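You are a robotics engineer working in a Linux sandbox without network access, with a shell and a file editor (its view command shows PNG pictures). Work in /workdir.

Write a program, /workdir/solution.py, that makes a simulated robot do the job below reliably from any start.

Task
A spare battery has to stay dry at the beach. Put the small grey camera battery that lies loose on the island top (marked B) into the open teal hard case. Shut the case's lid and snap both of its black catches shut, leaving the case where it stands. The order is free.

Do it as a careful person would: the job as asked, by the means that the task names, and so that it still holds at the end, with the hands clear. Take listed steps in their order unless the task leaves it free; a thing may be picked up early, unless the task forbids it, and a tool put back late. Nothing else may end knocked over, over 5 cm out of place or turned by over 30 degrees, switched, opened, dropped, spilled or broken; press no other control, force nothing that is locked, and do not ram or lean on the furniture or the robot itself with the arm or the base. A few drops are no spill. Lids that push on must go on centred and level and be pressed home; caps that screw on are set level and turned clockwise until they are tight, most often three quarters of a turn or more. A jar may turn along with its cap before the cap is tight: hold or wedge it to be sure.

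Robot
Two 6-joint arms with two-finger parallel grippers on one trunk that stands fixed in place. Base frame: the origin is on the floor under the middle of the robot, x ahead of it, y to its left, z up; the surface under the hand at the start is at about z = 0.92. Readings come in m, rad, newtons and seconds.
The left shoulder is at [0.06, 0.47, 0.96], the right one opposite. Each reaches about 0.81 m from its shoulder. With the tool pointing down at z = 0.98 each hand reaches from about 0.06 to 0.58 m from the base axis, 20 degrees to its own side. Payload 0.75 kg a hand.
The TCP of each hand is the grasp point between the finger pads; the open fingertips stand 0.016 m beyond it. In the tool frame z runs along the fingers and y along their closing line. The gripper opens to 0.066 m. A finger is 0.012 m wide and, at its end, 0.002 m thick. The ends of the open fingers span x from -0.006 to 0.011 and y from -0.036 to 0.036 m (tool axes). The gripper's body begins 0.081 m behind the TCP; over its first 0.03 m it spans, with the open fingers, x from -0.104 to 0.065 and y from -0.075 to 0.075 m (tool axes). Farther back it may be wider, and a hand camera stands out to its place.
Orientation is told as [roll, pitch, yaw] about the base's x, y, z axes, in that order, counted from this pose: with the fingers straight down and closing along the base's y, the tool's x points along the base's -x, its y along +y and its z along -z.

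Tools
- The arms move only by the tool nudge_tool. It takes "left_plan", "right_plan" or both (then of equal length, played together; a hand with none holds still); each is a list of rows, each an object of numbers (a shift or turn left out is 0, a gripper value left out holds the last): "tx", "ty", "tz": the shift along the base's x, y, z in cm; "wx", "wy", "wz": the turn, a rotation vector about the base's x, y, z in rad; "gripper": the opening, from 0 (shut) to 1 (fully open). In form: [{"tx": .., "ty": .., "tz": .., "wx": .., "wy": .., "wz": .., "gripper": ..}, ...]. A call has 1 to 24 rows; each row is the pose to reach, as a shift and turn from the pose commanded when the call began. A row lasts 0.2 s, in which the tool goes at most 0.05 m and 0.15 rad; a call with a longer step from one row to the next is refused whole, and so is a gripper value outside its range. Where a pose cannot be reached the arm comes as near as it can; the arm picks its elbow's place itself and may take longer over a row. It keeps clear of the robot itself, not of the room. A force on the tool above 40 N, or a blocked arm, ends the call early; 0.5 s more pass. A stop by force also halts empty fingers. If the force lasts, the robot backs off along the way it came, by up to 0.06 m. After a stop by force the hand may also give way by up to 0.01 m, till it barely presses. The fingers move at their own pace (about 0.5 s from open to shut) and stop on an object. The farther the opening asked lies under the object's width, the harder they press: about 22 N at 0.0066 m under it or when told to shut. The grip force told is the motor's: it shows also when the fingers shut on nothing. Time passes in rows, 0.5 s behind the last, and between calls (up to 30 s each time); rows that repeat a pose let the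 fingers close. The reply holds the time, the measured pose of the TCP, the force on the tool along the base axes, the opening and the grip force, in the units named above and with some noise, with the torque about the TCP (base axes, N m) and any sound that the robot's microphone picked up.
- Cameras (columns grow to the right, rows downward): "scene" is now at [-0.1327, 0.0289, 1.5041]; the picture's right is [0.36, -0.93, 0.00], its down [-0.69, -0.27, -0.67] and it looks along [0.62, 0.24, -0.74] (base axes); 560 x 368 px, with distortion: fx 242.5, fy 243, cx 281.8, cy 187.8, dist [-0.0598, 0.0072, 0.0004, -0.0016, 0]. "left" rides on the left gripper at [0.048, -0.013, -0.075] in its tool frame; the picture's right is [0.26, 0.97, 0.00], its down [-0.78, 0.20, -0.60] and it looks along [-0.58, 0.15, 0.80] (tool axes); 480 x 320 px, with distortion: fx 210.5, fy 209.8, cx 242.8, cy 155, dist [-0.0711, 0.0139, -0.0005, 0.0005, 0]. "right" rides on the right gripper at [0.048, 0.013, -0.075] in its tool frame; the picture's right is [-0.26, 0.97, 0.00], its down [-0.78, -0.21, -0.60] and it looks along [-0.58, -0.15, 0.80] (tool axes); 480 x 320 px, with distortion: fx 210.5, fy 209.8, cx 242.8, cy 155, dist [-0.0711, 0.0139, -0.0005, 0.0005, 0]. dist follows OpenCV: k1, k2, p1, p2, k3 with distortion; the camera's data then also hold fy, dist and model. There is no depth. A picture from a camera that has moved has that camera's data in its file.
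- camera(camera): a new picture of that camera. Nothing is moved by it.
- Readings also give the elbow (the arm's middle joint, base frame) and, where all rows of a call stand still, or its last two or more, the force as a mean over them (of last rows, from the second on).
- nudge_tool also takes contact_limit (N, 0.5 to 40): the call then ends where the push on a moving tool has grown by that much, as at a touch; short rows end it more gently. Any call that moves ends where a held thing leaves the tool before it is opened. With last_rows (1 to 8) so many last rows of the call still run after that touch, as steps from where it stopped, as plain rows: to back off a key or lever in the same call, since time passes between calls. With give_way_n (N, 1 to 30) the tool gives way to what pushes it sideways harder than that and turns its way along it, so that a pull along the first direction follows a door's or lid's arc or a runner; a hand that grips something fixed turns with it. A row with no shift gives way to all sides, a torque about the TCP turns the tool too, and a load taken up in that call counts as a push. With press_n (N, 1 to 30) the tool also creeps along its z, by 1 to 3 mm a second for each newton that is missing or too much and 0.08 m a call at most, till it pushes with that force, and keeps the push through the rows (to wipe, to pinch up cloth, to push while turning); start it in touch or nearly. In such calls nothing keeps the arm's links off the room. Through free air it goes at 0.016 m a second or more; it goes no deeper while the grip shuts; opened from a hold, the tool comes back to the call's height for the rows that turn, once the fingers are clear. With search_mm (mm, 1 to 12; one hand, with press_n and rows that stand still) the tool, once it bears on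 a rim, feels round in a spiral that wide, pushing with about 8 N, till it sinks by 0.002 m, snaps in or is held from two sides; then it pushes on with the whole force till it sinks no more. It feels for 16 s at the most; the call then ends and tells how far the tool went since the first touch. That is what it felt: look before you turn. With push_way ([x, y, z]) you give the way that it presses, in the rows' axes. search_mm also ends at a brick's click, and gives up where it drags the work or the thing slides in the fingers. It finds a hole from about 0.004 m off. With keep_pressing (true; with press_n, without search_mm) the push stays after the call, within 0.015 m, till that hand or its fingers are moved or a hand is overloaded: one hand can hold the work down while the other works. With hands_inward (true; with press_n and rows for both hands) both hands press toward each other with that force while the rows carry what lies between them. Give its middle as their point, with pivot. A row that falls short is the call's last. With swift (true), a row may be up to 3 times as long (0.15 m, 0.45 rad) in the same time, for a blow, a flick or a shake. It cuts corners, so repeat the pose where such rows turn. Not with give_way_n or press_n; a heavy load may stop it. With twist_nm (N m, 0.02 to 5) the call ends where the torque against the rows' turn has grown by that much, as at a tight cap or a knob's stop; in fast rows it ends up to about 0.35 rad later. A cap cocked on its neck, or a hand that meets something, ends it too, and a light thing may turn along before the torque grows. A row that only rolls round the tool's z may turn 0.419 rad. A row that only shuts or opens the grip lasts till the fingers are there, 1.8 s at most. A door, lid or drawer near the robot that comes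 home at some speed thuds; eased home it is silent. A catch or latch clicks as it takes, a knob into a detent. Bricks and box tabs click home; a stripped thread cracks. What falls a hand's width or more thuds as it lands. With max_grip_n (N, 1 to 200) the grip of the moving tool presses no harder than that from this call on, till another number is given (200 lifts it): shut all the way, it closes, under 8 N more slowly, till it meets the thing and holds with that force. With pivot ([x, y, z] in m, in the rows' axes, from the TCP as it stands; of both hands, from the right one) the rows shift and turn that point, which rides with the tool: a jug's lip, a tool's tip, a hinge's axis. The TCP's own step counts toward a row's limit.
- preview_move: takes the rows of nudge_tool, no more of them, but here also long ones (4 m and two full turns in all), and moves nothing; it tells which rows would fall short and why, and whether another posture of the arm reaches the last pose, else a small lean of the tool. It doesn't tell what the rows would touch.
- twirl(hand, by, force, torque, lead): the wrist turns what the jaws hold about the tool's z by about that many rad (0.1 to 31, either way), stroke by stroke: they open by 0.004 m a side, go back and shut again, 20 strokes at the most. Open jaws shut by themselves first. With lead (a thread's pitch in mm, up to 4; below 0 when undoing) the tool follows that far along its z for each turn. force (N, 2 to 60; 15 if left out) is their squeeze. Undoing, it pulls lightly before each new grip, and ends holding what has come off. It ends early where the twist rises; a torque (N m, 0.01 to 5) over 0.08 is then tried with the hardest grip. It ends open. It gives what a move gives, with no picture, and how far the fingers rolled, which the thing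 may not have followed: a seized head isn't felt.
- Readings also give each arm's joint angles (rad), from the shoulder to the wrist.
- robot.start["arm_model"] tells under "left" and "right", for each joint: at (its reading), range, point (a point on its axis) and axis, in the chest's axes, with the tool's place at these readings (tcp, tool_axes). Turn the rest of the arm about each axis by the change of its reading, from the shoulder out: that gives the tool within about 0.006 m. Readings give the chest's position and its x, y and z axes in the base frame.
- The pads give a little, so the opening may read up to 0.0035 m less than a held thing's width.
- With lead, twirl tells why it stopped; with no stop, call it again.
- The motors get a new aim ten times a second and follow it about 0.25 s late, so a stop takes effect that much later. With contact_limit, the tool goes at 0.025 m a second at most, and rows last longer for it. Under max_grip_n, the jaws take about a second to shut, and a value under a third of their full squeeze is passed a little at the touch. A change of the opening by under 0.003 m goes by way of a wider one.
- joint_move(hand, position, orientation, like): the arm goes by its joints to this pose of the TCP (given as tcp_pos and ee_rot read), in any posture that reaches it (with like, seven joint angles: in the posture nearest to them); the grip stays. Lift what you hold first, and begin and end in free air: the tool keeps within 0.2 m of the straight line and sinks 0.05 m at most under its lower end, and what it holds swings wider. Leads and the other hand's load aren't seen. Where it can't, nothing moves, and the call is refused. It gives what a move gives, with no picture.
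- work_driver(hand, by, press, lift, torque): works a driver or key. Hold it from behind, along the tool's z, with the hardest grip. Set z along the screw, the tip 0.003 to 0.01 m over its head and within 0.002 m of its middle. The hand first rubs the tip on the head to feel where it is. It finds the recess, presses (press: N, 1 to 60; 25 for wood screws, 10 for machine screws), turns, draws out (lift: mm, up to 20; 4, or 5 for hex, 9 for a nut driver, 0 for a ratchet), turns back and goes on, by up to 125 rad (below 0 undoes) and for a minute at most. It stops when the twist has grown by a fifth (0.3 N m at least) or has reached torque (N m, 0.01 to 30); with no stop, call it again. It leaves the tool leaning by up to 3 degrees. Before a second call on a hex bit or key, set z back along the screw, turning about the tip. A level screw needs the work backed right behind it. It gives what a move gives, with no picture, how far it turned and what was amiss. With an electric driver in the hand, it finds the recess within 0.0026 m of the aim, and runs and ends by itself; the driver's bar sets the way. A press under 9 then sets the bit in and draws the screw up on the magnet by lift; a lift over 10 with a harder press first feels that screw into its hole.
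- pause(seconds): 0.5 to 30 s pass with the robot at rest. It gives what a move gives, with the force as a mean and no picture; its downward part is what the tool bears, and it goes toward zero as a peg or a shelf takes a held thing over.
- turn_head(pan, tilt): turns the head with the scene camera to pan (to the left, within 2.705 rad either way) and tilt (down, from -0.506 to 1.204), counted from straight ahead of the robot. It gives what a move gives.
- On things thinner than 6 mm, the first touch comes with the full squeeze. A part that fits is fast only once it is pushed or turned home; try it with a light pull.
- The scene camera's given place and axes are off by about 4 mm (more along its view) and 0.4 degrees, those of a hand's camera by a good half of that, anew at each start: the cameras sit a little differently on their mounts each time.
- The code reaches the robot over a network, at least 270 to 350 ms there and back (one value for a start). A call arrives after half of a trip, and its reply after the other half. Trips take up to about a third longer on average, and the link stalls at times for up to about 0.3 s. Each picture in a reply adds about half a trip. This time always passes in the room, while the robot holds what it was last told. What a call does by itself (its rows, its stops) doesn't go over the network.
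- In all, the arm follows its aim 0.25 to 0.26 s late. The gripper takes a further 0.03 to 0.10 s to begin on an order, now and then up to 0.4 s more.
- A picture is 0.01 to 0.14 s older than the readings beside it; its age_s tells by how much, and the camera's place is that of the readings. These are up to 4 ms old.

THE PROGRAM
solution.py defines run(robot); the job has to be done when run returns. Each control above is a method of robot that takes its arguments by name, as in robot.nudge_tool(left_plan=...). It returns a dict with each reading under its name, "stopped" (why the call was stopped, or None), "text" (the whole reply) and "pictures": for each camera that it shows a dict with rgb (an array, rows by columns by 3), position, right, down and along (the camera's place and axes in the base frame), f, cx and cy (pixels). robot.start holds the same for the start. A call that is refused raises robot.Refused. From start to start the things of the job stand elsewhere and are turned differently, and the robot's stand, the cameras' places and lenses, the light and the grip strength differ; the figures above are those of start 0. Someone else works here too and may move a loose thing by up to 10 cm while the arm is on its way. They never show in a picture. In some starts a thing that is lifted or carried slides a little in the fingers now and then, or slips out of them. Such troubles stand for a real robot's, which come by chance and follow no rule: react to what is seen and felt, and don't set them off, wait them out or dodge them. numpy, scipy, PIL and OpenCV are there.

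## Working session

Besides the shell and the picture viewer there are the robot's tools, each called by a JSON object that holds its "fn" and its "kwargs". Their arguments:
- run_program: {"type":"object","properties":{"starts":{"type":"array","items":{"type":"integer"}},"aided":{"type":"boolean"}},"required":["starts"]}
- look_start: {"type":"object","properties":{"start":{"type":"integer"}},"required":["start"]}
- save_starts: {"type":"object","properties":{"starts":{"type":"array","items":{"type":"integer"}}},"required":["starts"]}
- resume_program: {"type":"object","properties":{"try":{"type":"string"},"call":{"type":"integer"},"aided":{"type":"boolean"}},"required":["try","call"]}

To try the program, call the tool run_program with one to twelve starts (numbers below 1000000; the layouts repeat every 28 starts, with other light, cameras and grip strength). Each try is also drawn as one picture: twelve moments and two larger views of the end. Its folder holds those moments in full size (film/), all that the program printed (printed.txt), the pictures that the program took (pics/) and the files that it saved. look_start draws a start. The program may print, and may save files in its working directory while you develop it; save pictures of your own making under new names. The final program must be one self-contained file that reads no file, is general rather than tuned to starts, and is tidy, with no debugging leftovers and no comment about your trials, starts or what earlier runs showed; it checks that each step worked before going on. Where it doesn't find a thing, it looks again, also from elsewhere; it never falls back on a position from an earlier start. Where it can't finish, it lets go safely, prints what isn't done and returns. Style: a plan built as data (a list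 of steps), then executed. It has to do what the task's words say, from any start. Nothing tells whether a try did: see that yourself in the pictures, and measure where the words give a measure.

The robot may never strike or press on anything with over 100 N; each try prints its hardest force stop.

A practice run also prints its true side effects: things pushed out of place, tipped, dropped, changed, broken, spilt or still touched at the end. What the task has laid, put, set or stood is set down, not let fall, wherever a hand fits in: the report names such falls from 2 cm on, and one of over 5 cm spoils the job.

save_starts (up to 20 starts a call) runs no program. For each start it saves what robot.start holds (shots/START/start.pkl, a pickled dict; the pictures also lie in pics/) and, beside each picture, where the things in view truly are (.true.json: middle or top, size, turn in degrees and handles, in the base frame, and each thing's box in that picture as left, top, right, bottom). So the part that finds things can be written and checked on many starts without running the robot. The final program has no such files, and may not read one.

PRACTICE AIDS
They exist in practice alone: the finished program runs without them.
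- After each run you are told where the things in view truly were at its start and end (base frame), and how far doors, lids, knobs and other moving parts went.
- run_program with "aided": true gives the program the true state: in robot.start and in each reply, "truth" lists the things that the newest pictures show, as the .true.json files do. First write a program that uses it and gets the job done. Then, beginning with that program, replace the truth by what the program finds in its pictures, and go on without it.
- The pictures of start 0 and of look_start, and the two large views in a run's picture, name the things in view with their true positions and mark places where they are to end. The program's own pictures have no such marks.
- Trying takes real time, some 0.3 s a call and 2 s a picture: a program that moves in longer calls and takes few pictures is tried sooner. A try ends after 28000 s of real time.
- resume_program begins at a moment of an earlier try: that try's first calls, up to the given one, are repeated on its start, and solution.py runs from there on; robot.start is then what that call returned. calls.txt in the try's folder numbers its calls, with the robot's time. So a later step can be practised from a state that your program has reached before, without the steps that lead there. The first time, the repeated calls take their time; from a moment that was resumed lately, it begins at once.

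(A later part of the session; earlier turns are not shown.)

{"fn": "run_program", "kwargs": {"starts": [11219,11220,11221,11222,11223,11224,11225,11226,11227]}}

```text
start 11219: the program ran to its end; ended at 265 s after 148 calls; force stops 0; side effects: none; picture: runs/035_start11219/film.png
truly, at the start (base frame, m): camera battery middle [0.675, -0.279, 0.929], turned 41.0 degrees; hard case middle [0.47, 0.061, 0.945], turned -66.0 degrees; hard case lid middle [0.555, 0.098, 1.037], turned to 100.4 degrees (shut 0.0, open 120.0); left case catch middle [0.368, 0.076, 0.948], turned to 80.0 degrees (shut 0.0, open 80.0); right case catch middle [0.412, -0.025, 0.948], turned to 80.0 degrees (shut 0.0, open 80.0)
truly, at the end (base frame, m): hard case middle [0.47, 0.06, 0.945], turned -67.0 degrees; hard case lid middle [0.474, 0.061, 0.977], turned to -0.0 degrees (shut 0.0, open 120.0); left case catch middle [0.384, 0.082, 0.969], turned to 0.0 degrees (shut 0.0, open 80.0); right case catch middle [0.428, -0.019, 0.969], turned to 0.0 degrees (shut 0.0, open 80.0)
truly, parts that move: hard case lid turns from 0 (shut) to 120 (open) degrees: 100.4 at the start, -0 to 100.4 on the way, -0 at the end; left case catch turns from 0 (shut) to 80 (open) degrees: 80 at the start, 0 to 80 on the way, 0 at the end; right case catch turns from 0 (shut) to 80 (open) degrees: 80 at the start, 0 to 80 on the way, 0 at the end; tripod leg turns from -60 (shut) to 60 (open) degrees: -0 at the start, -0 to -0 on the way, -0 at the end; tripod leg turns from -60 (shut) to 60 (open) degrees: -0 at the start, -0 to -0 on the way, -0 at the end; tripod leg turns from -60 (shut) to 60 (open) degrees: -0 at the start, -0 to -0 on the way, -0 at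 the end; tripod leg turns from -60 (shut) to 60 (open) degrees: 0 at the start, 0 to 0 on the way, 0 at the end; tripod leg turns from -60 (shut) to 60 (open) degrees: -0 at the start, -0 to -0 on the way, -0 at the end
The job is done.

start 11220: the program ran to its end; ended at 289 s after 156 calls; force stops 0; side effects: none; picture: runs/035_start11220/film.png
truly, at the start (base frame, m): camera battery middle [0.49, -0.143, 0.929], turned -149.0 degrees; hard case middle [0.525, 0.198, 0.945], turned 145.0 degrees; hard case lid middle [0.471, 0.122, 1.037], turned to 100.4 degrees (shut 0.0, open 120.0); left case catch middle [0.62, 0.238, 0.948], turned to 80.0 degrees (shut 0.0, open 80.0); right case catch middle [0.531, 0.302, 0.948], turned to 80.0 degrees (shut 0.0, open 80.0)
truly, at the end (base frame, m): hard case middle [0.531, 0.2, 0.945], turned 145.0 degrees; hard case lid middle [0.528, 0.196, 0.977], turned to -0.0 degrees (shut 0.0, open 120.0); left case catch middle [0.616, 0.225, 0.969], turned to 0.0 degrees (shut 0.0, open 80.0); right case catch middle [0.526, 0.289, 0.969], turned to 0.0 degrees (shut 0.0, open 80.0); wallet middle [0.616, 0.44, 0.929], turned -76.0 degrees
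truly, parts that move: hard case lid turns from 0 (shut) to 120 (open) degrees: 100.4 at the start, -0 to 100.4 on the way, -0 at the end; left case catch turns from 0 (shut) to 80 (open) degrees: 80 at the start, 0 to 80 on the way, 0 at the end; right case catch turns from 0 (shut) to 80 (open) degrees: 80 at the start, 0 to 80 on the way, 0 at the end; tripod leg turns from -60 (shut) to 60 (open) degrees: -0 at the start, -0 to -0 on the way, -0 at the end; tripod leg turns from -60 (shut) to 60 (open) degrees: -0 at the start, -0 to -0 on the way, -0 at the end; tripod leg turns from -60 (shut) to 60 (open) degrees: 0 at the start, 0 to 0 on the way, 0 at the end; tripod leg turns from -60 (shut) to 60 (open) degrees: -0 at the start, -0 to -0 on the way, -0 at the end; tripod leg turns from -60 (shut) to 60 (open) degrees: -0 at the start, -0 to -0 on the way, -0 at the end
The job is done.

start 11221: the program ran to its end; ended at 295 s after 157 calls; force stops 0; side effects: none; picture: runs/035_start11221/film.png
truly, at the start (base frame, m): camera battery middle [0.574, -0.025, 0.929], turned -160.0 degrees; hard case middle [0.404, 0.147, 0.945], turned -109.0 degrees; hard case lid middle [0.492, 0.117, 1.037], turned to 100.4 degrees (shut 0.0, open 120.0); left case catch middle [0.339, 0.227, 0.948], turned to 80.0 degrees (shut 0.0, open 80.0); right case catch middle [0.303, 0.123, 0.948], turned to 80.0 degrees (shut 0.0, open 80.0)
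truly, at the end (base frame, m): hard case middle [0.404, 0.149, 0.945], turned -109.0 degrees; hard case lid middle [0.408, 0.148, 0.977], turned to -0.0 degrees (shut 0.0, open 120.0); left case catch middle [0.357, 0.224, 0.969], turned to 0.0 degrees (shut 0.0, open 80.0); right case catch middle [0.32, 0.12, 0.969], turned to 0.0 degrees (shut 0.0, open 80.0)
truly, parts that move: hard case lid turns from 0 (shut) to 120 (open) degrees: 100.4 at the start, -0 to 100.4 on the way, -0 at the end; left case catch turns from 0 (shut) to 80 (open) degrees: 80 at the start, 0 to 80 on the way, 0 at the end; right case catch turns from 0 (shut) to 80 (open) degrees: 80 at the start, 0 to 80 on the way, 0 at the end; tripod leg turns from -60 (shut) to 60 (open) degrees: 0 at the start, 0 to 0 on the way, 0 at the end; tripod leg turns from -60 (shut) to 60 (open) degrees: -0 at the start, -0 to -0 on the way, -0 at the end; tripod leg turns from -60 (shut) to 60 (open) degrees: -0 at the start, -0 to -0 on the way, -0 at the end; tripod leg turns from -60 (shut) to 60 (open) degrees: -0 at the start, -0 to -0 on the way, -0 at the end; tripod leg turns from -60 (shut) to 60 (open) degrees: -0 at the start, -0 to -0 on the way, -0 at the end
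The job is done.

start 11222: the program ran to its end; ended at 304 s after 164 calls; force stops 0; side effects: none; picture: runs/035_start11222/film.png
truly, at the start (base frame, m): camera battery middle [0.448, -0.04, 0.929], turned -120.0 degrees; hard case middle [0.457, 0.146, 0.945], turned -144.0 degrees; hard case lid middle [0.511, 0.071, 1.037], turned to 100.4 degrees (shut 0.0, open 120.0); left case catch middle [0.451, 0.249, 0.948], turned to 80.0 degrees (shut 0.0, open 80.0); right case catch middle [0.361, 0.185, 0.948], turned to 80.0 degrees (shut 0.0, open 80.0)
truly, at the end (base frame, m): hard case middle [0.46, 0.144, 0.945], turned -145.0 degrees; hard case lid middle [0.462, 0.141, 0.977], turned to -0.0 degrees (shut 0.0, open 120.0); left case catch middle [0.465, 0.233, 0.969], turned to 0.0 degrees (shut 0.0, open 80.0); right case catch middle [0.375, 0.17, 0.969], turned to 0.0 degrees (shut 0.0, open 80.0)
truly, parts that move: hard case lid turns from 0 (shut) to 120 (open) degrees: 100.4 at the start, -0 to 100.4 on the way, -0 at the end; left case catch turns from 0 (shut) to 80 (open) degrees: 80 at the start, 0 to 80 on the way, 0 at the end; right case catch turns from 0 (shut) to 80 (open) degrees: 80 at the start, 0 to 80 on the way, 0 at the end; tripod leg turns from -60 (shut) to 60 (open) degrees: -0 at the start, -0 to -0 on the way, -0 at the end; tripod leg turns from -60 (shut) to 60 (open) degrees: -0 at the start, -0 to -0 on the way, -0 at the end; tripod leg turns from -60 (shut) to 60 (open) degrees: 0 at the start, 0 to 0 on the way, 0 at the end; tripod leg turns from -60 (shut) to 60 (open) degrees: -0 at the start, -0 to -0 on the way, -0 at the end; island top drawer slides from 0 (shut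) to 380 (open) mm: 0 at the start, 0 to 0 on the way, 0 at the end
The job is done.

start 11223: the program ran to its end; ended at 313 s after 162 calls; force stops 0; side effects: none; picture: runs/035_start11223/film.png
truly, at the start (base frame, m): camera battery middle [0.432, -0.141, 0.929], turned 28.0 degrees; hard case middle [0.446, 0.055, 0.945], turned -118.0 degrees; hard case lid middle [0.528, 0.012, 1.037], turned to 100.4 degrees (shut 0.0, open 120.0); left case catch middle [0.393, 0.145, 0.948], turned to 80.0 degrees (shut 0.0, open 80.0); right case catch middle [0.342, 0.047, 0.948], turned to 80.0 degrees (shut 0.0, open 80.0); tripod leg middle [0.64, -0.457, 0.95], turned to -0.0 degrees (shut -60.0, open 60.0); tripod leg middle [0.672, -0.442, 0.996], turned to -0.0 degrees (shut -60.0, open 60.0); tripod leg middle [0.705, -0.426, 1.042], turned to -0.0 degrees (shut -60.0, open 60.0); tripod head middle [0.722, -0.434, 1.132], turned to 12.0 degrees (shut -45.0, open 45.0); wallet middle [0.639, 0.34, 0.929], turned -76.0 degrees; flexible tripod middle [0.73, -0.422, 1.096], turned -90.0 degrees
truly, at the end (base frame, m): hard case middle [0.446, 0.055, 0.945], turned -118.0 degrees; hard case lid middle [0.449, 0.053, 0.977], turned to -0.0 degrees (shut 0.0, open 120.0); left case catch middle [0.409, 0.136, 0.969], turned to 0.0 degrees (shut 0.0, open 80.0); right case catch middle [0.358, 0.039, 0.969], turned to 0.0 degrees (shut 0.0, open 80.0); tripod leg middle [0.64, -0.457, 0.95], turned to -0.0 degrees (shut -60.0, open 60.0); tripod leg middle [0.672, -0.442, 0.996], turned to -0.0 degrees (shut -60.0, open 60.0)
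truly, parts that move: hard case lid turns from 0 (shut) to 120 (open) degrees: 100.4 at the start, -0 to 100.4 on the way, -0 at the end; left case catch turns from 0 (shut) to 80 (open) degrees: 80 at the start, 0 to 80 on the way, 0 at the end; right case catch turns from 0 (shut) to 80 (open) degrees: 80 at the start, 0 to 80 on the way, 0 at the end; tripod leg turns from -60 (shut) to 60 (open) degrees: -0 at the start, -0 to -0 on the way, -0 at the end; tripod leg turns from -60 (shut) to 60 (open) degrees: -0 at the start, -0 to -0 on the way, -0 at the end; tripod leg turns from -60 (shut) to 60 (open) degrees: -0 at the start, -0 to -0 on the way, -0 at the end; tripod head turns from -45 (shut) to 45 (open) degrees: 12 at the start, 12 to 12 on the way, 12 at the end; tripod leg turns from -60 (shut) to 60 (open) degrees: 0 at the start, 0 to 0 on the way, 0 at the end
The job is done.

start 11224: the program ran to its end; ended at 269 s after 148 calls; force stops 0; side effects: none; picture: runs/035_start11224/film.png
truly, at the start (base frame, m): camera battery middle [0.473, -0.216, 0.929], turned 114.0 degrees; hard case middle [0.417, 0.108, 0.945], turned 17.0 degrees; hard case lid middle [0.39, 0.197, 1.037], turned to 100.4 degrees (shut 0.0, open 120.0); left case catch middle [0.391, 0.008, 0.948], turned to 80.0 degrees (shut 0.0, open 80.0); right case catch middle [0.496, 0.04, 0.948], turned to 80.0 degrees (shut 0.0, open 80.0); wallet middle [0.608, 0.29, 0.929], turned -76.0 degrees; tripod leg middle [0.69, -0.507, 0.95], turned to -0.0 degrees (shut -60.0, open 60.0)
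truly, at the end (base frame, m): hard case middle [0.419, 0.108, 0.945], turned 17.0 degrees; hard case lid middle [0.418, 0.111, 0.977], turned to -0.0 degrees (shut 0.0, open 120.0); left case catch middle [0.387, 0.025, 0.969], turned to 0.0 degrees (shut 0.0, open 80.0); right case catch middle [0.492, 0.057, 0.969], turned to 0.1 degrees (shut 0.0, open 80.0)
truly, parts that move: hard case lid turns from 0 (shut) to 120 (open) degrees: 100.4 at the start, -0 to 100.4 on the way, -0 at the end; left case catch turns from 0 (shut) to 80 (open) degrees: 80 at the start, 0 to 80 on the way, 0 at the end; right case catch turns from 0 (shut) to 80 (open) degrees: 80 at the start, 0.1 to 80 on the way, 0.1 at the end; tripod leg turns from -60 (shut) to 60 (open) degrees: -0 at the start, -0 to -0 on the way, -0 at the end; tripod leg turns from -60 (shut) to 60 (open) degrees: 0 at the start, 0 to 0 on the way, 0 at the end; tripod leg turns from -60 (shut) to 60 (open) degrees: -0 at the start, -0 to -0 on the way, -0 at the end; tripod leg turns from -60 (shut) to 60 (open) degrees: -0 at the start, -0 to -0 on the way, -0 at the end; tripod leg turns from -60 (shut) to 60 (open) degrees: -0 at the start, -0 to -0 on the way, -0 at the end
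The job is done.

start 11225: the program ran to its end; ended at 218 s after 123 calls; force stops 0; side effects: none; picture: runs/035_start11225/film.png
truly, at the start (base frame, m): camera battery middle [0.449, -0.08, 0.929], turned -136.0 degrees; hard case middle [0.573, 0.157, 0.945], turned -108.0 degrees; hard case lid middle [0.662, 0.128, 1.037], turned to 100.4 degrees (shut 0.0, open 120.0); left case catch middle [0.506, 0.235, 0.948], turned to 80.0 degrees (shut 0.0, open 80.0); right case catch middle [0.473, 0.131, 0.948], turned to 80.0 degrees (shut 0.0, open 80.0); tripod leg middle [0.64, -0.357, 0.95], turned to -0.0 degrees (shut -60.0, open 60.0); tripod leg middle [0.672, -0.342, 0.996], turned to -0.0 degrees (shut -60.0, open 60.0); tripod head middle [0.722, -0.334, 1.132], turned to 12.0 degrees (shut -45.0, open 45.0); tripod leg middle [0.705, -0.326, 1.042], turned to -0.0 degrees (shut -60.0, open 60.0)
truly, at the end (base frame, m): hard case middle [0.575, 0.155, 0.945], turned -107.0 degrees; hard case lid middle [0.578, 0.154, 0.977], turned to -0.0 degrees (shut 0.0, open 120.0); left case catch middle [0.524, 0.229, 0.969], turned to 0.0 degrees (shut 0.0, open 80.0); right case catch middle [0.491, 0.124, 0.969], turned to 0.0 degrees (shut 0.0, open 80.0); wallet middle [0.6, 0.533, 0.929], turned -76.0 degrees
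truly, parts that move: hard case lid turns from 0 (shut) to 120 (open) degrees: 100.4 at the start, -0 to 100.4 on the way, -0 at the end; left case catch turns from 0 (shut) to 80 (open) degrees: 80 at the start, 0 to 80 on the way, 0 at the end; right case catch turns from 0 (shut) to 80 (open) degrees: 80 at the start, 0 to 80 on the way, 0 at the end; tripod leg turns from -60 (shut) to 60 (open) degrees: -0 at the start, -0 to -0 on the way, -0 at the end; tripod leg turns from -60 (shut) to 60 (open) degrees: -0 at the start, -0 to -0 on the way, -0 at the end; tripod head turns from -45 (shut) to 45 (open) degrees: 12 at the start, 12 to 12 on the way, 12 at the end; tripod leg turns from -60 (shut) to 60 (open) degrees: -0 at the start, -0 to -0 on the way, -0 at the end; island top drawer slides from 0 (shut) to 380 (open) mm: 0 at the start, 0 to 0 on the way, 0 at the end
The job is done.

start 11226: the program ran to its end; ended at 266 s after 144 calls; force stops 0; side effects: none; picture: runs/035_start11226/film.png
truly, at the start (base frame, m): camera battery middle [0.504, -0.092, 0.929], turned -77.0 degrees; hard case middle [0.406, 0.101, 0.945], turned 101.0 degrees; hard case lid middle [0.315, 0.084, 1.037], turned to 100.4 degrees (shut 0.0, open 120.0); left case catch middle [0.502, 0.063, 0.948], turned to 80.0 degrees (shut 0.0, open 80.0); right case catch middle [0.482, 0.171, 0.948], turned to 80.0 degrees (shut 0.0, open 80.0); tripod leg middle [0.64, -0.457, 0.95], turned to -0.0 degrees (shut -60.0, open 60.0); tripod leg middle [0.672, -0.442, 0.996], turned to -0.0 degrees (shut -60.0, open 60.0); tripod leg middle [0.705, -0.426, 1.042], turned to -0.0 degrees (shut -60.0, open 60.0); tripod head middle [0.722, -0.434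, 1.132], turned to 12.0 degrees (shut -45.0, open 45.0); wallet middle [0.6, 0.269, 0.929], turned -76.0 degrees; flexible tripod middle [0.73, -0.422, 1.096], turned -90.0 degrees
truly, at the end (base frame, m): hard case middle [0.41, 0.1, 0.945], turned 100.0 degrees; hard case lid middle [0.407, 0.099, 0.977], turned to -0.0 degrees (shut 0.0, open 120.0); left case catch middle [0.489, 0.058, 0.969], turned to 0.1 degrees (shut 0.0, open 80.0); right case catch middle [0.469, 0.166, 0.969], turned to 0.0 degrees (shut 0.0, open 80.0); tripod leg middle [0.64, -0.457, 0.95], turned to -0.0 degrees (shut -60.0, open 60.0); tripod leg middle [0.672, -0.442, 0.996], turned to -0.0 degrees (shut -60.0, open 60.0)
truly, parts that move: hard case lid turns from 0 (shut) to 120 (open) degrees: 100.4 at the start, -0 to 100.4 on the way, -0 at the end; left case catch turns from 0 (shut) to 80 (open) degrees: 80 at the start, 0.1 to 80 on the way, 0.1 at the end; right case catch turns from 0 (shut) to 80 (open) degrees: 80 at the start, 0 to 80 on the way, 0 at the end; tripod leg turns from -60 (shut) to 60 (open) degrees: -0 at the start, -0 to -0 on the way, -0 at the end; tripod leg turns from -60 (shut) to 60 (open) degrees: -0 at the start, -0 to -0 on the way, -0 at the end; tripod leg turns from -60 (shut) to 60 (open) degrees: -0 at the start, -0 to -0 on the way, -0 at the end; tripod head turns from -45 (shut) to 45 (open) degrees: 12 at the start, 12 to 12 on the way, 12 at the end; tripod leg turns from -60 (shut) to 60 (open) degrees: 0 at the start, 0 to 0 on the way, 0 at the end
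The job is done.

start 11227: the program ran to its end; ended at 222 s after 124 calls; force stops 0; side effects: none; picture: runs/035_start11227/film.png
truly, at the start (base frame, m): camera battery middle [0.53, -0.23, 0.929], turned 125.0 degrees; hard case middle [0.476, -0.036, 0.945], turned -14.0 degrees; hard case lid middle [0.498, 0.054, 1.037], turned to 100.4 degrees (shut 0.0, open 120.0); left case catch middle [0.402, -0.108, 0.948], turned to 80.0 degrees (shut 0.0, open 80.0); right case catch middle [0.509, -0.134, 0.948], turned to 80.0 degrees (shut 0.0, open 80.0); wallet middle [0.6, 0.368, 0.929], turned -76.0 degrees
truly, at the end (base frame, m): hard case middle [0.481, -0.039, 0.945], turned -13.0 degrees; hard case lid middle [0.482, -0.035, 0.977], turned to -0.0 degrees (shut 0.0, open 120.0); left case catch middle [0.412, -0.094, 0.969], turned to 0.0 degrees (shut 0.0, open 80.0); right case catch middle [0.519, -0.12, 0.969], turned to 0.0 degrees (shut 0.0, open 80.0); wallet middle [0.6, 0.368, 0.929], turned -76.0 degrees
truly, parts that move: hard case lid turns from 0 (shut) to 120 (open) degrees: 100.4 at the start, -0 to 100.8 on the way, -0 at the end; left case catch turns from 0 (shut) to 80 (open) degrees: 80 at the start, 0 to 80 on the way, 0 at the end; right case catch turns from 0 (shut) to 80 (open) degrees: 80 at the start, 0 to 80 on the way, 0 at the end; tripod leg turns from -60 (shut) to 60 (open) degrees: -0 at the start, -0 to -0 on the way, -0 at the end; tripod leg turns from -60 (shut) to 60 (open) degrees: -0 at the start, -0 to -0 on the way, -0 at the end; tripod leg turns from -60 (shut) to 60 (open) degrees: -0 at the start, -0 to -0 on the way, -0 at the end; tripod leg turns from -60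 (shut) to 60 (open) degrees: -0 at the start, -0 to -0 on the way, -0 at the end; tripod leg turns from -60 (shut) to 60 (open) degrees: 0 at the start, 0 to 0 on the way, 0 at the end
The job is done.
```

```bash
cd /workdir && cat dev/intray.py && python3 dev/intray.py runs/035_start*
```

```text
# the last hand picture before the head picture that precedes the lid sweep, for each run given
import sys,glob,os,json,cv2,numpy as np
ims=[]
for run in sys.argv[1:]:
    fs=sorted(glob.glob(run+'/pics/*.png')); sc=[i for i,f in enumerate(fs) if f.endswith('scene.png')]
    k=sc[-2]-1
    im=cv2.imread(fs[k]); im=cv2.resize(im,(420,280),interpolation=cv2.INTER_AREA)
    cv2.putText(im,run.split('start')[-1]+' '+os.path.basename(fs[k])[:-4],(3,14),0,.5,(0,255,255),1); ims.append(im)
while len(ims)%3: ims.append(ims[0]*0)
cv2.imwrite('/workdir/dev/m.png',np.vstack([np.hstack(ims[i:i+3]) for i in range(0,len(ims),3)]))
```

View /workdir/dev/m.png

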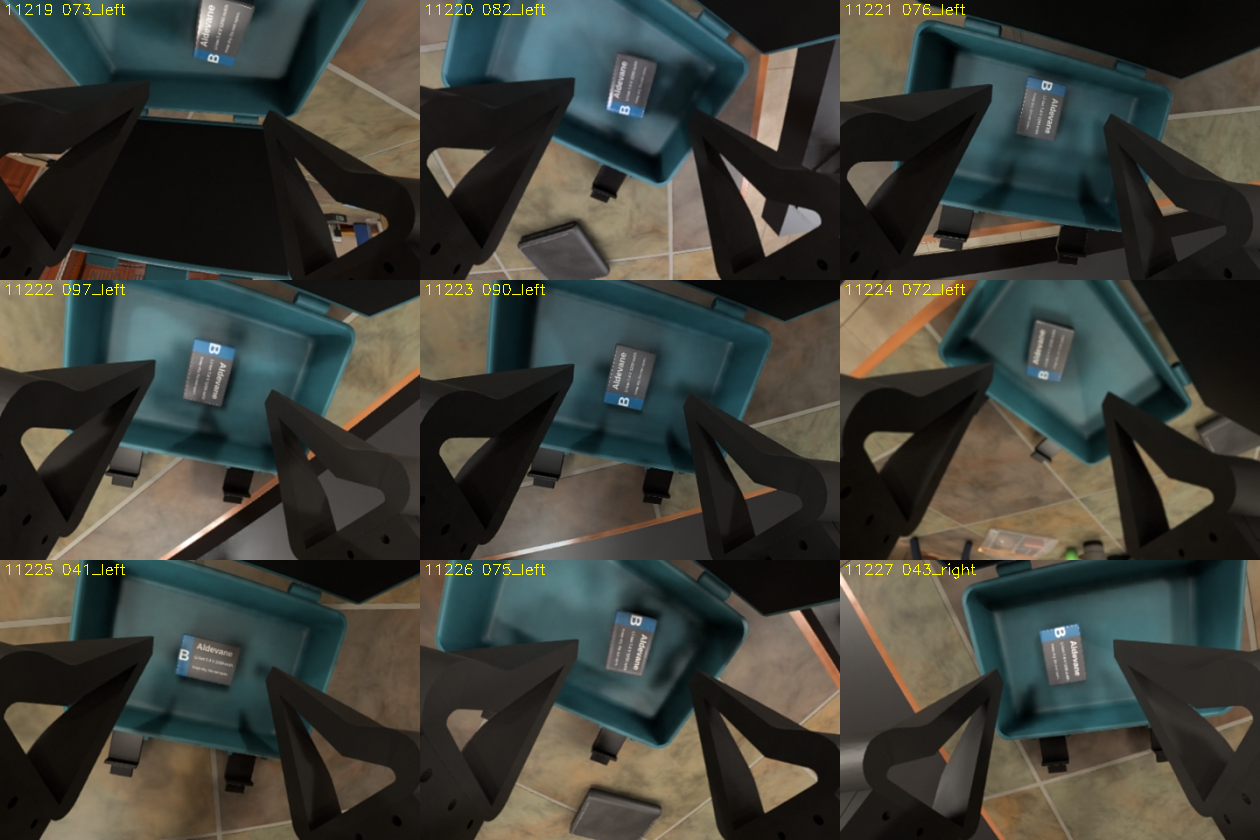

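{"fn": "run_program", "kwargs": {"starts": [14000,14001,14002,14003,14004,14005,14006,14007,14008]}}

```text
start 14000: the program ran to its end; ended at 209 s after 120 calls; force stops 0; side effects: none; picture: runs/036_start14000/film.png
truly, at the start (base frame, m): camera battery middle [0.345, -0.074, 0.929], turned 77.0 degrees; hard case middle [0.549, 0.234, 0.945], turned 114.0 degrees; hard case lid middle [0.464, 0.197, 1.037], turned to 100.4 degrees (shut 0.0, open 120.0); left case catch middle [0.651, 0.219, 0.948], turned to 80.0 degrees (shut 0.0, open 80.0); right case catch middle [0.607, 0.32, 0.948], turned to 80.0 degrees (shut 0.0, open 80.0); tripod leg middle [0.64, -0.457, 0.95], turned to -0.0 degrees (shut -60.0, open 60.0); tripod leg middle [0.672, -0.442, 0.996], turned to -0.0 degrees (shut -60.0, open 60.0); tripod leg middle [0.705, -0.426, 1.042], turned to -0.0 degrees (shut -60.0, open 60.0); tripod head middle [0.722, -0.434, 1.132], turned to 12.0 degrees (shut -45.0, open 45.0); flexible tripod middle [0.73, -0.422, 1.096], turned -90.0 degrees
truly, at the end (base frame, m): hard case middle [0.551, 0.234, 0.945], turned 113.0 degrees; hard case lid middle [0.547, 0.233, 0.977], turned to -0.0 degrees (shut 0.0, open 120.0); left case catch middle [0.637, 0.211, 0.969], turned to 0.0 degrees (shut 0.0, open 80.0); right case catch middle [0.594, 0.312, 0.969], turned to 0.0 degrees (shut 0.0, open 80.0); wallet middle [0.6, 0.481, 0.929], turned -76.0 degrees; tripod leg middle [0.64, -0.457, 0.95], turned to -0.0 degrees (shut -60.0, open 60.0)
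truly, parts that move: hard case lid turns from 0 (shut) to 120 (open) degrees: 100.4 at the start, -0 to 100.4 on the way, -0 at the end; left case catch turns from 0 (shut) to 80 (open) degrees: 80 at the start, 0 to 80 on the way, 0 at the end; right case catch turns from 0 (shut) to 80 (open) degrees: 80 at the start, 0 to 80 on the way, 0 at the end; tripod leg turns from -60 (shut) to 60 (open) degrees: -0 at the start, -0 to -0 on the way, -0 at the end; tripod leg turns from -60 (shut) to 60 (open) degrees: -0 at the start, -0 to -0 on the way, -0 at the end; tripod leg turns from -60 (shut) to 60 (open) degrees: -0 at the start, -0 to -0 on the way, -0 at the end; tripod head turns from -45 (shut) to 45 (open) degrees: 12 at the start, 12 to 12 on the way, 12 at the end; island top drawer slides from 0 (shut) to 380 (open) mm: 0 at the start, 0 to 0 on the way, 0 at the end
The job is done.

start 14001: the program ran to its end; ended at 225 s after 125 calls; force stops 0; side effects: none; picture: runs/036_start14001/film.png
truly, at the start (base frame, m): camera battery middle [0.436, -0.179, 0.929], turned 140.0 degrees; hard case middle [0.346, 0.05, 0.945], turned -69.0 degrees; hard case lid middle [0.433, 0.084, 1.037], turned to 100.4 degrees (shut 0.0, open 120.0); left case catch middle [0.245, 0.069, 0.948], turned to 80.0 degrees (shut 0.0, open 80.0); right case catch middle [0.285, -0.033, 0.948], turned to 80.0 degrees (shut 0.0, open 80.0); wallet middle [0.528, 0.34, 0.929], turned -76.0 degrees; tripod leg middle [0.64, -0.457, 0.95], turned to -0.0 degrees (shut -60.0, open 60.0); tripod leg middle [0.672, -0.442, 0.996], turned to -0.0 degrees (shut -60.0, open 60.0); tripod leg middle [0.705, -0.426, 1.042], turned to -0.0 degrees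 (shut -60.0, open 60.0); tripod head middle [0.722, -0.434, 1.132], turned to 12.0 degrees (shut -45.0, open 45.0); flexible tripod middle [0.73, -0.422, 1.096], turned -90.0 degrees
truly, at the end (base frame, m): hard case middle [0.348, 0.05, 0.945], turned -69.0 degrees; hard case lid middle [0.352, 0.051, 0.977], turned to -0.0 degrees (shut 0.0, open 120.0); left case catch middle [0.263, 0.075, 0.969], turned to 0.0 degrees (shut 0.0, open 80.0); right case catch middle [0.303, -0.027, 0.969], turned to 0.0 degrees (shut 0.0, open 80.0); wallet middle [0.528, 0.34, 0.929], turned -76.0 degrees; tripod leg middle [0.64, -0.457, 0.95], turned to -0.0 degrees (shut -60.0, open 60.0)
truly, parts that move: hard case lid turns from 0 (shut) to 120 (open) degrees: 100.4 at the start, -0 to 100.4 on the way, -0 at the end; left case catch turns from 0 (shut) to 80 (open) degrees: 80 at the start, 0 to 80 on the way, 0 at the end; right case catch turns from 0 (shut) to 80 (open) degrees: 80 at the start, 0 to 80 on the way, 0 at the end; tripod leg turns from -60 (shut) to 60 (open) degrees: -0 at the start, -0 to -0 on the way, -0 at the end; tripod leg turns from -60 (shut) to 60 (open) degrees: -0 at the start, -0 to -0 on the way, -0 at the end; tripod leg turns from -60 (shut) to 60 (open) degrees: -0 at the start, -0 to -0 on the way, -0 at the end; tripod head turns from -45 (shut) to 45 (open) degrees: 12 at the start, 12 to 12 on the way, 12 at the end; tripod leg turns from -60 (shut) to 60 (open) degrees: 0 at the start, 0 to 0 on the way, 0 at the end
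The job is done.

start 14002: the program ran to its end; ended at 278 s after 153 calls; force stops 0; side effects: none; picture: runs/036_start14002/film.png
truly, at the start (base frame, m): camera battery middle [0.496, -0.09, 0.929], turned -138.0 degrees; hard case middle [0.433, 0.17, 0.945], turned -79.0 degrees; hard case lid middle [0.524, 0.188, 1.037], turned to 100.4 degrees (shut 0.0, open 120.0); left case catch middle [0.336, 0.207, 0.948], turned to 80.0 degrees (shut 0.0, open 80.0); right case catch middle [0.357, 0.099, 0.948], turned to 80.0 degrees (shut 0.0, open 80.0); tripod leg middle [0.64, -0.457, 0.95], turned to -0.0 degrees (shut -60.0, open 60.0); tripod leg middle [0.672, -0.442, 0.996], turned to -0.0 degrees (shut -60.0, open 60.0); tripod leg middle [0.705, -0.426, 1.042], turned to -0.0 degrees (shut -60.0, open 60.0); tripod head middle [0.722, -0.434, 1.132], turned to 12.0 degrees (shut -45.0, open 45.0); flexible tripod middle [0.73, -0.422, 1.096], turned -90.0 degrees
truly, at the end (base frame, m): hard case middle [0.434, 0.169, 0.945], turned -79.0 degrees; hard case lid middle [0.438, 0.17, 0.977], turned to -0.0 degrees (shut 0.0, open 120.0); left case catch middle [0.355, 0.21, 0.969], turned to 0.0 degrees (shut 0.0, open 80.0); right case catch middle [0.375, 0.102, 0.969], turned to 0.0 degrees (shut 0.0, open 80.0); wallet middle [0.6, 0.383, 0.929], turned -76.0 degrees; tripod leg middle [0.64, -0.457, 0.95], turned to -0.0 degrees (shut -60.0, open 60.0); tripod leg middle [0.672, -0.442, 0.996], turned to -0.0 degrees (shut -60.0, open 60.0)
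truly, parts that move: hard case lid turns from 0 (shut) to 120 (open) degrees: 100.4 at the start, -0 to 100.5 on the way, -0 at the end; left case catch turns from 0 (shut) to 80 (open) degrees: 80 at the start, 0 to 80 on the way, 0 at the end; right case catch turns from 0 (shut) to 80 (open) degrees: 80 at the start, 0 to 80 on the way, 0 at the end; tripod leg turns from -60 (shut) to 60 (open) degrees: -0 at the start, -0 to -0 on the way, -0 at the end; tripod leg turns from -60 (shut) to 60 (open) degrees: -0 at the start, -0 to -0 on the way, -0 at the end; tripod leg turns from -60 (shut) to 60 (open) degrees: -0 at the start, -0 to -0 on the way, -0 at the end; tripod head turns from -45 (shut) to 45 (open) degrees: 12 at the start, 12 to 12 on the way, 12 at the end; island top drawer slides from 0 (shut) to 380 (open) mm: 0 at the start, 0 to 0 on the way, 0 at the end
The job is done.

start 14003: the program ran to its end; ended at 218 s after 124 calls; force stops 0; side effects: none; picture: runs/036_start14003/film.png
truly, at the start (base frame, m): camera battery middle [0.433, -0.231, 0.929], turned -12.0 degrees; hard case middle [0.398, -0.041, 0.945], turned 106.0 degrees; hard case lid middle [0.309, -0.066, 1.037], turned to 100.4 degrees (shut 0.0, open 120.0); left case catch middle [0.497, -0.069, 0.948], turned to 80.0 degrees (shut 0.0, open 80.0); right case catch middle [0.467, 0.036, 0.948], turned to 80.0 degrees (shut 0.0, open 80.0); wallet middle [0.554, 0.19, 0.929], turned -76.0 degrees
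truly, at the end (base frame, m): hard case middle [0.402, -0.041, 0.945], turned 106.0 degrees; hard case lid middle [0.398, -0.042, 0.977], turned to -0.0 degrees (shut 0.0, open 120.0); left case catch middle [0.484, -0.075, 0.969], turned to 0.1 degrees (shut 0.0, open 80.0); right case catch middle [0.455, 0.031, 0.969], turned to 0.0 degrees (shut 0.0, open 80.0)
truly, parts that move: hard case lid turns from 0 (shut) to 120 (open) degrees: 100.4 at the start, -0 to 100.4 on the way, -0 at the end; left case catch turns from 0 (shut) to 80 (open) degrees: 80 at the start, 0.1 to 80 on the way, 0.1 at the end; right case catch turns from 0 (shut) to 80 (open) degrees: 80 at the start, 0 to 80 on the way, 0 at the end; island top drawer slides from 0 (shut) to 380 (open) mm: 0 at the start, 0 to 0 on the way, 0 at the end; tripod leg turns from -60 (shut) to 60 (open) degrees: 0 at the start, 0 to 0 on the way, 0 at the end; tripod leg turns from -60 (shut) to 60 (open) degrees: 0 at the start, 0 to 0 on the way, 0 at the end; tripod leg turns from -60 (shut) to 60 (open) degrees: -0 at the start, -0 to -0 on the way, -0 at the end; short lens zoom ring turns from 0 (shut) to 80 (open) degrees: 0 at the start, 0 to 0 on the way, 0 at the end
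The job is done.

start 14004: the program ran to its end; ended at 210 s after 122 calls; force stops 0; side effects: none; picture: runs/036_start14004/film.png
truly, at the start (base frame, m): camera battery middle [0.467, -0.003, 0.929], turned 52.0 degrees; hard case middle [0.519, 0.248, 0.945], turned -51.0 degrees; hard case lid middle [0.592, 0.306, 1.037], turned to 100.4 degrees (shut 0.0, open 120.0); left case catch middle [0.416, 0.236, 0.948], turned to 80.0 degrees (shut 0.0, open 80.0); right case catch middle [0.485, 0.15, 0.948], turned to 80.0 degrees (shut 0.0, open 80.0)
truly, at the end (base frame, m): hard case middle [0.521, 0.246, 0.945], turned -51.0 degrees; hard case lid middle [0.525, 0.249, 0.977], turned to -0.0 degrees (shut 0.0, open 120.0); left case catch middle [0.432, 0.245, 0.969], turned to 0.0 degrees (shut 0.0, open 80.0); right case catch middle [0.501, 0.159, 0.969], turned to 0.0 degrees (shut 0.0, open 80.0)
truly, parts that move: hard case lid turns from 0 (shut) to 120 (open) degrees: 100.4 at the start, -0 to 100.4 on the way, -0 at the end; left case catch turns from 0 (shut) to 80 (open) degrees: 80 at the start, 0 to 80 on the way, 0 at the end; right case catch turns from 0 (shut) to 80 (open) degrees: 80 at the start, 0 to 80 on the way, 0 at the end; island top drawer slides from 0 (shut) to 380 (open) mm: 0 at the start, 0 to 0 on the way, 0 at the end; tripod leg turns from -60 (shut) to 60 (open) degrees: 0 at the start, 0 to 0 on the way, 0 at the end; tripod leg turns from -60 (shut) to 60 (open) degrees: -0 at the start, -0 to -0 on the way, -0 at the end; tripod leg turns from -60 (shut) to 60 (open) degrees: -0 at the start, -0 to -0 on the way, -0 at the end; tripod leg turns from -60 (shut) to 60 (open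) degrees: -0 at the start, -0 to -0 on the way, -0 at the end
The job is done.

start 14005: the program ran to its end; ended at 291 s after 158 calls; force stops 0; side effects: none; picture: runs/036_start14005/film.png
truly, at the start (base frame, m): camera battery middle [0.603, -0.029, 0.929], turned 82.0 degrees; hard case middle [0.383, 0.118, 0.945], turned -125.0 degrees; hard case lid middle [0.459, 0.065, 1.037], turned to 100.4 degrees (shut 0.0, open 120.0); left case catch middle [0.342, 0.213, 0.948], turned to 80.0 degrees (shut 0.0, open 80.0); right case catch middle [0.279, 0.123, 0.948], turned to 80.0 degrees (shut 0.0, open 80.0); tripod leg middle [0.64, -0.457, 0.95], turned to -0.0 degrees (shut -60.0, open 60.0); tripod leg middle [0.672, -0.442, 0.996], turned to -0.0 degrees (shut -60.0, open 60.0); tripod leg middle [0.705, -0.426, 1.042], turned to -0.0 degrees (shut -60.0, open 60.0); tripod head middle [0.722, -0.434, 1.132], turned to 12.0 degrees (shut -45.0, open 45.0); flexible tripod middle [0.73, -0.422, 1.096], turned -90.0 degrees
truly, at the end (base frame, m): hard case middle [0.385, 0.112, 0.945], turned -125.0 degrees; hard case lid middle [0.388, 0.11, 0.977], turned to -0.0 degrees (shut 0.0, open 120.0); left case catch middle [0.358, 0.197, 0.969], turned to 0.1 degrees (shut 0.0, open 80.0); right case catch middle [0.296, 0.107, 0.969], turned to 0.0 degrees (shut 0.0, open 80.0); wallet middle [0.6, 0.456, 0.929], turned -76.0 degrees; tripod leg middle [0.64, -0.457, 0.95], turned to -0.0 degrees (shut -60.0, open 60.0); tripod leg middle [0.672, -0.442, 0.996], turned to -0.0 degrees (shut -60.0, open 60.0)
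truly, parts that move: hard case lid turns from 0 (shut) to 120 (open) degrees: 100.4 at the start, -0 to 100.4 on the way, -0 at the end; left case catch turns from 0 (shut) to 80 (open) degrees: 80 at the start, 0.1 to 80 on the way, 0.1 at the end; right case catch turns from 0 (shut) to 80 (open) degrees: 80 at the start, 0 to 80 on the way, 0 at the end; tripod leg turns from -60 (shut) to 60 (open) degrees: -0 at the start, -0 to -0 on the way, -0 at the end; tripod leg turns from -60 (shut) to 60 (open) degrees: -0 at the start, -0 to -0 on the way, -0 at the end; tripod leg turns from -60 (shut) to 60 (open) degrees: -0 at the start, -0 to -0 on the way, -0 at the end; tripod head turns from -45 (shut) to 45 (open) degrees: 12 at the start, 12 to 12 on the way, 12 at the end; island top drawer slides from 0 (shut) to 380 (open) mm: 0 at the start, 0 to 0 on the way, 0 at the end
The job is done.

start 14006: the program ran to its end; ended at 309 s after 177 calls; force stops 1, the hardest at 40 N; side effects: none; picture: runs/036_start14006/film.png
truly, at the start (base frame, m): camera battery middle [0.541, -0.222, 0.929], turned -59.0 degrees; hard case middle [0.457, 0.015, 0.945], turned -145.0 degrees; hard case lid middle [0.51, -0.061, 1.037], turned to 100.4 degrees (shut 0.0, open 120.0); left case catch middle [0.452, 0.119, 0.948], turned to 80.0 degrees (shut 0.0, open 80.0); right case catch middle [0.362, 0.056, 0.948], turned to 80.0 degrees (shut 0.0, open 80.0); tripod leg middle [0.64, -0.357, 0.95], turned to -0.0 degrees (shut -60.0, open 60.0); tripod leg middle [0.672, -0.342, 0.996], turned to -0.0 degrees (shut -60.0, open 60.0); wallet middle [0.6, 0.27, 0.929], turned -76.0 degrees; tripod head middle [0.722, -0.334, 1.132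], turned to 12.0 degrees (shut -45.0, open 45.0); tripod leg middle [0.705, -0.326, 1.042], turned to -0.0 degrees (shut -60.0, open 60.0)
truly, at the end (base frame, m): hard case middle [0.461, 0.014, 0.945], turned -145.0 degrees; hard case lid middle [0.463, 0.011, 0.977], turned to -0.0 degrees (shut 0.0, open 120.0); left case catch middle [0.465, 0.103, 0.969], turned to 0.0 degrees (shut 0.0, open 80.0); right case catch middle [0.375, 0.04, 0.969], turned to 0.0 degrees (shut 0.0, open 80.0)
truly, parts that move: hard case lid turns from 0 (shut) to 120 (open) degrees: 100.4 at the start, -0 to 100.5 on the way, -0 at the end; left case catch turns from 0 (shut) to 80 (open) degrees: 80 at the start, 0 to 80 on the way, 0 at the end; right case catch turns from 0 (shut) to 80 (open) degrees: 80 at the start, 0 to 80 on the way, 0 at the end; tripod leg turns from -60 (shut) to 60 (open) degrees: -0 at the start, -0 to -0 on the way, -0 at the end; tripod leg turns from -60 (shut) to 60 (open) degrees: -0 at the start, -0 to -0 on the way, -0 at the end; tripod head turns from -45 (shut) to 45 (open) degrees: 12 at the start, 12 to 12 on the way, 12 at the end; tripod leg turns from -60 (shut) to 60 (open) degrees: -0 at the start, -0 to -0 on the way, -0 at the end; tripod leg turns from -60 (shut) to 60 (open) degrees: -0 at the start, -0 to -0 on the way, -0 at the end
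Trying to put the battery into the case: stopped in row 9 (left hand): the force on the tool passed its limit at 40 N (the readings are from after the stop); the commanded pose is now the measured one.
The job is done.

start 14007: the program ran to its end; ended at 250 s after 144 calls; force stops 0; side effects: none; picture: runs/036_start14007/film.png
truly, at the start (base frame, m): camera battery middle [0.57, 0.033, 0.929], turned -34.0 degrees; hard case middle [0.502, 0.197, 0.945], turned -155.0 degrees; hard case lid middle [0.542, 0.113, 1.037], turned to 100.4 degrees (shut 0.0, open 120.0); left case catch middle [0.514, 0.299, 0.948], turned to 80.0 degrees (shut 0.0, open 80.0); right case catch middle [0.415, 0.252, 0.948], turned to 80.0 degrees (shut 0.0, open 80.0)
truly, at the end (base frame, m): hard case middle [0.504, 0.197, 0.945], turned -155.0 degrees; hard case lid middle [0.506, 0.193, 0.977], turned to -0.0 degrees (shut 0.0, open 120.0); left case catch middle [0.524, 0.284, 0.969], turned to 0.1 degrees (shut 0.0, open 80.0); right case catch middle [0.424, 0.237, 0.969], turned to 0.0 degrees (shut 0.0, open 80.0)
truly, parts that move: hard case lid turns from 0 (shut) to 120 (open) degrees: 100.4 at the start, -0 to 100.4 on the way, -0 at the end; left case catch turns from 0 (shut) to 80 (open) degrees: 80 at the start, 0.1 to 80 on the way, 0.1 at the end; right case catch turns from 0 (shut) to 80 (open) degrees: 80 at the start, 0 to 80 on the way, 0 at the end; island top drawer slides from 0 (shut) to 380 (open) mm: 0 at the start, 0 to 0 on the way, 0 at the end; tripod leg turns from -60 (shut) to 60 (open) degrees: 0 at the start, 0 to 0 on the way, 0 at the end; tripod leg turns from -60 (shut) to 60 (open) degrees: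 -0 at the start, -0 to -0 on the way, -0 at the end; tripod leg turns from -60 (shut) to 60 (open) degrees: 0 at the start, 0 to 0 on the way, 0 at the end
The job is done.

start 14008: the program ran to its end; ended at 267 s after 148 calls; force stops 0; side effects: none; picture: runs/036_start14008/film.png
truly, at the start (base frame, m): camera battery middle [0.43, -0.166, 0.929], turned 157.0 degrees; hard case middle [0.429, 0.059, 0.945], turned 168.0 degrees; hard case lid middle [0.41, -0.032, 1.037], turned to 100.4 degrees (shut 0.0, open 120.0); left case catch middle [0.501, 0.133, 0.948], turned to 80.0 degrees (shut 0.0, open 80.0); right case catch middle [0.394, 0.156, 0.948], turned to 80.0 degrees (shut 0.0, open 80.0); tripod leg middle [0.64, -0.557, 0.95], turned to -0.0 degrees (shut -60.0, open 60.0); tripod leg middle [0.672, -0.542, 0.996], turned to -0.0 degrees (shut -60.0, open 60.0); tripod leg middle [0.705, -0.526, 1.042], turned to -0.0 degrees (shut -60.0, open 60.0); tripod head middle [0.722, -0.534, 1.132], turned to 12.0 degrees (shut -45.0, open 45.0); wallet middle [0.6, 0.279, 0.929], turned -76.0 degrees; flexible tripod middle [0.73, -0.522, 1.096], turned -90.0 degrees; tripod leg middle [0.732, -0.485, 1.046], turned to -0.0 degrees (shut -60.0, open 60.0)
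truly, at the end (base frame, m): hard case middle [0.431, 0.059, 0.945], turned 167.0 degrees; hard case lid middle [0.43, 0.055, 0.977], turned to -0.0 degrees (shut 0.0, open 120.0); left case catch middle [0.501, 0.115, 0.969], turned to 0.0 degrees (shut 0.0, open 80.0); right case catch middle [0.393, 0.139, 0.969], turned to 0.0 degrees (shut 0.0, open 80.0); tripod leg middle [0.64, -0.557, 0.95], turned to -0.0 degrees (shut -60.0, open 60.0); tripod leg middle [0.672, -0.542, 0.996], turned to -0.0 degrees (shut -60.0, open 60.0)
truly, parts that move: hard case lid turns from 0 (shut) to 120 (open) degrees: 100.4 at the start, -0 to 100.4 on the way, -0 at the end; left case catch turns from 0 (shut) to 80 (open) degrees: 80 at the start, 0 to 80 on the way, 0 at the end; right case catch turns from 0 (shut) to 80 (open) degrees: 80 at the start, 0 to 80 on the way, 0 at the end; tripod leg turns from -60 (shut) to 60 (open) degrees: -0 at the start, -0 to -0 on the way, -0 at the end; tripod leg turns from -60 (shut) to 60 (open) degrees: -0 at the start, -0 to -0 on the way, -0 at the end; tripod leg turns from -60 (shut) to 60 (open) degrees: -0 at the start, -0 to -0 on the way, -0 at the end; tripod head turns from -45 (shut) to 45 (open) degrees: 12 at the start, 12 to 12 on the way, 12 at the end; tripod leg turns from -60 (shut) to 60 (open) degrees: -0 at the start, -0 to -0 on the way, -0 at the end
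The job is done.
```

```bash
cd /workdir && python3 dev/intray.py runs/036_start* && ls runs/036_start14006 runs/036_start14006/pics && cut -c1-260 runs/036_start14006/calls.txt | sed -n 1,110p
```

```text
runs/036_start14006:
calls.txt
film
film.png
pics
printed.txt
solution.py

runs/036_start14006/pics:
000_left.json
000_left.png
000_right.json
000_right.png
000_scene.json
000_scene.png
006_left.json
006_left.png
007_right.json
007_right.png
009_scene.json
009_scene.png
013_right.json
013_right.png
017_right.json
017_right.png
040_scene.json
040_scene.png
044_left.json
044_left.png
048_left.json
048_left.png
074_scene.json
074_scene.png
078_left.json
078_left.png
082_left.json
082_left.png
091_left.json
091_left.png
105_left.json
105_left.png
108_scene.json
108_scene.png
113_right.json
113_right.png
123_scene.json
123_scene.png
126_left.json
126_left.png
130_left.json
130_left.png
144_left.json
144_left.png
147_left.json
147_left.png
151_left.json
151_left.png
165_left.json
165_left.png
168_left.json
168_left.png
172_left.json
172_left.png
184_left.json
184_left.png
186_left.json
186_left.png
191_left.json
191_left.png
206_left.json
206_left.png
1 2.1 s nudge_tool
2 3.1 s nudge_tool
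3 5.4 s nudge_tool
4 6.4 s nudge_tool
5 6.7 s camera
6 7.2 s camera
7 8.7 s turn_head
8 9.0 s camera
9 17.6 s nudge_tool
10 20.6 s nudge_tool
11 20.9 s camera
12 23.6 s nudge_tool
13 24.9 s nudge_tool
14 25.2 s camera
15 27.5 s nudge_tool
16 28.5 s nudge_tool
17 29.7 s nudge_tool
18 31.1 s nudge_tool
19 32.5 s nudge_tool
20 33.7 s nudge_tool
21 35.4 s nudge_tool
22 36.8 s nudge_tool
23 42.1 s nudge_tool
24 43.1 s nudge_tool
25 44.5 s nudge_tool
26 45.7 s nudge_tool
27 47.8 s nudge_tool
28 49.4 s nudge_tool
29 50.4 s nudge_tool
30 53.4 s nudge_tool
31 56.0 s nudge_tool
32 56.3 s camera
33 63.4 s nudge_tool
34 67.0 s nudge_tool
35 67.3 s camera
36 69.7 s nudge_tool
37 71.0 s nudge_tool
38 71.2 s camera
39 73.7 s nudge_tool
40 74.7 s nudge_tool
41 75.9 s nudge_tool
42 77.3 s nudge_tool
43 79.0 s nudge_tool
44 80.2 s nudge_tool
45 81.9 s nudge_tool
46 83.3 s nudge_tool
47 85.9 s nudge_tool
48 87.7 s nudge_tool
49 88.8 s nudge_tool
50 90.2 s nudge_tool
51 91.4 s nudge_tool
52 92.6 s nudge_tool
53 93.6 s nudge_tool
54 95.0 s nudge_tool
55 96.4 s nudge_tool
56 97.6 s nudge_tool
57 101.6 s nudge_tool
58 104.8 s nudge_tool
59 105.1 s camera
60 115.8 s nudge_tool
61 119.2 s nudge_tool
62 119.5 s camera
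63 121.9 s nudge_tool
64 123.2 s nudge_tool
65 123.5 s camera
66 126.1 s nudge_tool
67 127.3 s nudge_tool
68 128.6 s nudge_tool
69 130.2 s nudge_tool
70 131.7 s nudge_tool
71 136.7 s nudge_tool
72 137.0 s camera
73 138.3 s nudge_tool
74 139.7 s nudge_tool
75 141.1 s nudge_tool
76 142.7 s nudge_tool
77 143.9 s nudge_tool
78 145.1 s nudge_tool
79 146.3 s nudge_tool
80 147.9 s nudge_tool
81 149.3 s nudge_tool
82 150.7 s nudge_tool
83 151.7 s nudge_tool
84 152.0 s camera
85 156.3 s nudge_tool
86 158.5 s nudge_tool
87 158.8 s camera
88 162.1 s nudge_tool
89 167.8 s nudge_tool
90 169.0 s nudge_tool
91 169.3 s camera
92 171.2 s nudge_tool
93 172.4 s nudge_tool
94 177.8 s nudge_tool
95 179.2 s nudge_tool
96 184.8 s nudge_tool
97 185.8 s nudge_tool
98 188.1 s nudge_tool
99 188.3 s camera
100 193.4 s nudge_tool
101 196.1 s nudge_tool
102 196.4 s camera
103 198.4 s nudge_tool
104 199.6 s nudge_tool
105 199.9 s camera
106 201.7 s nudge_tool
107 202.7 s nudge_tool
108 204.1 s nudge_tool
109 205.3 s nudge_tool
110 206.5 s nudge_tool
```

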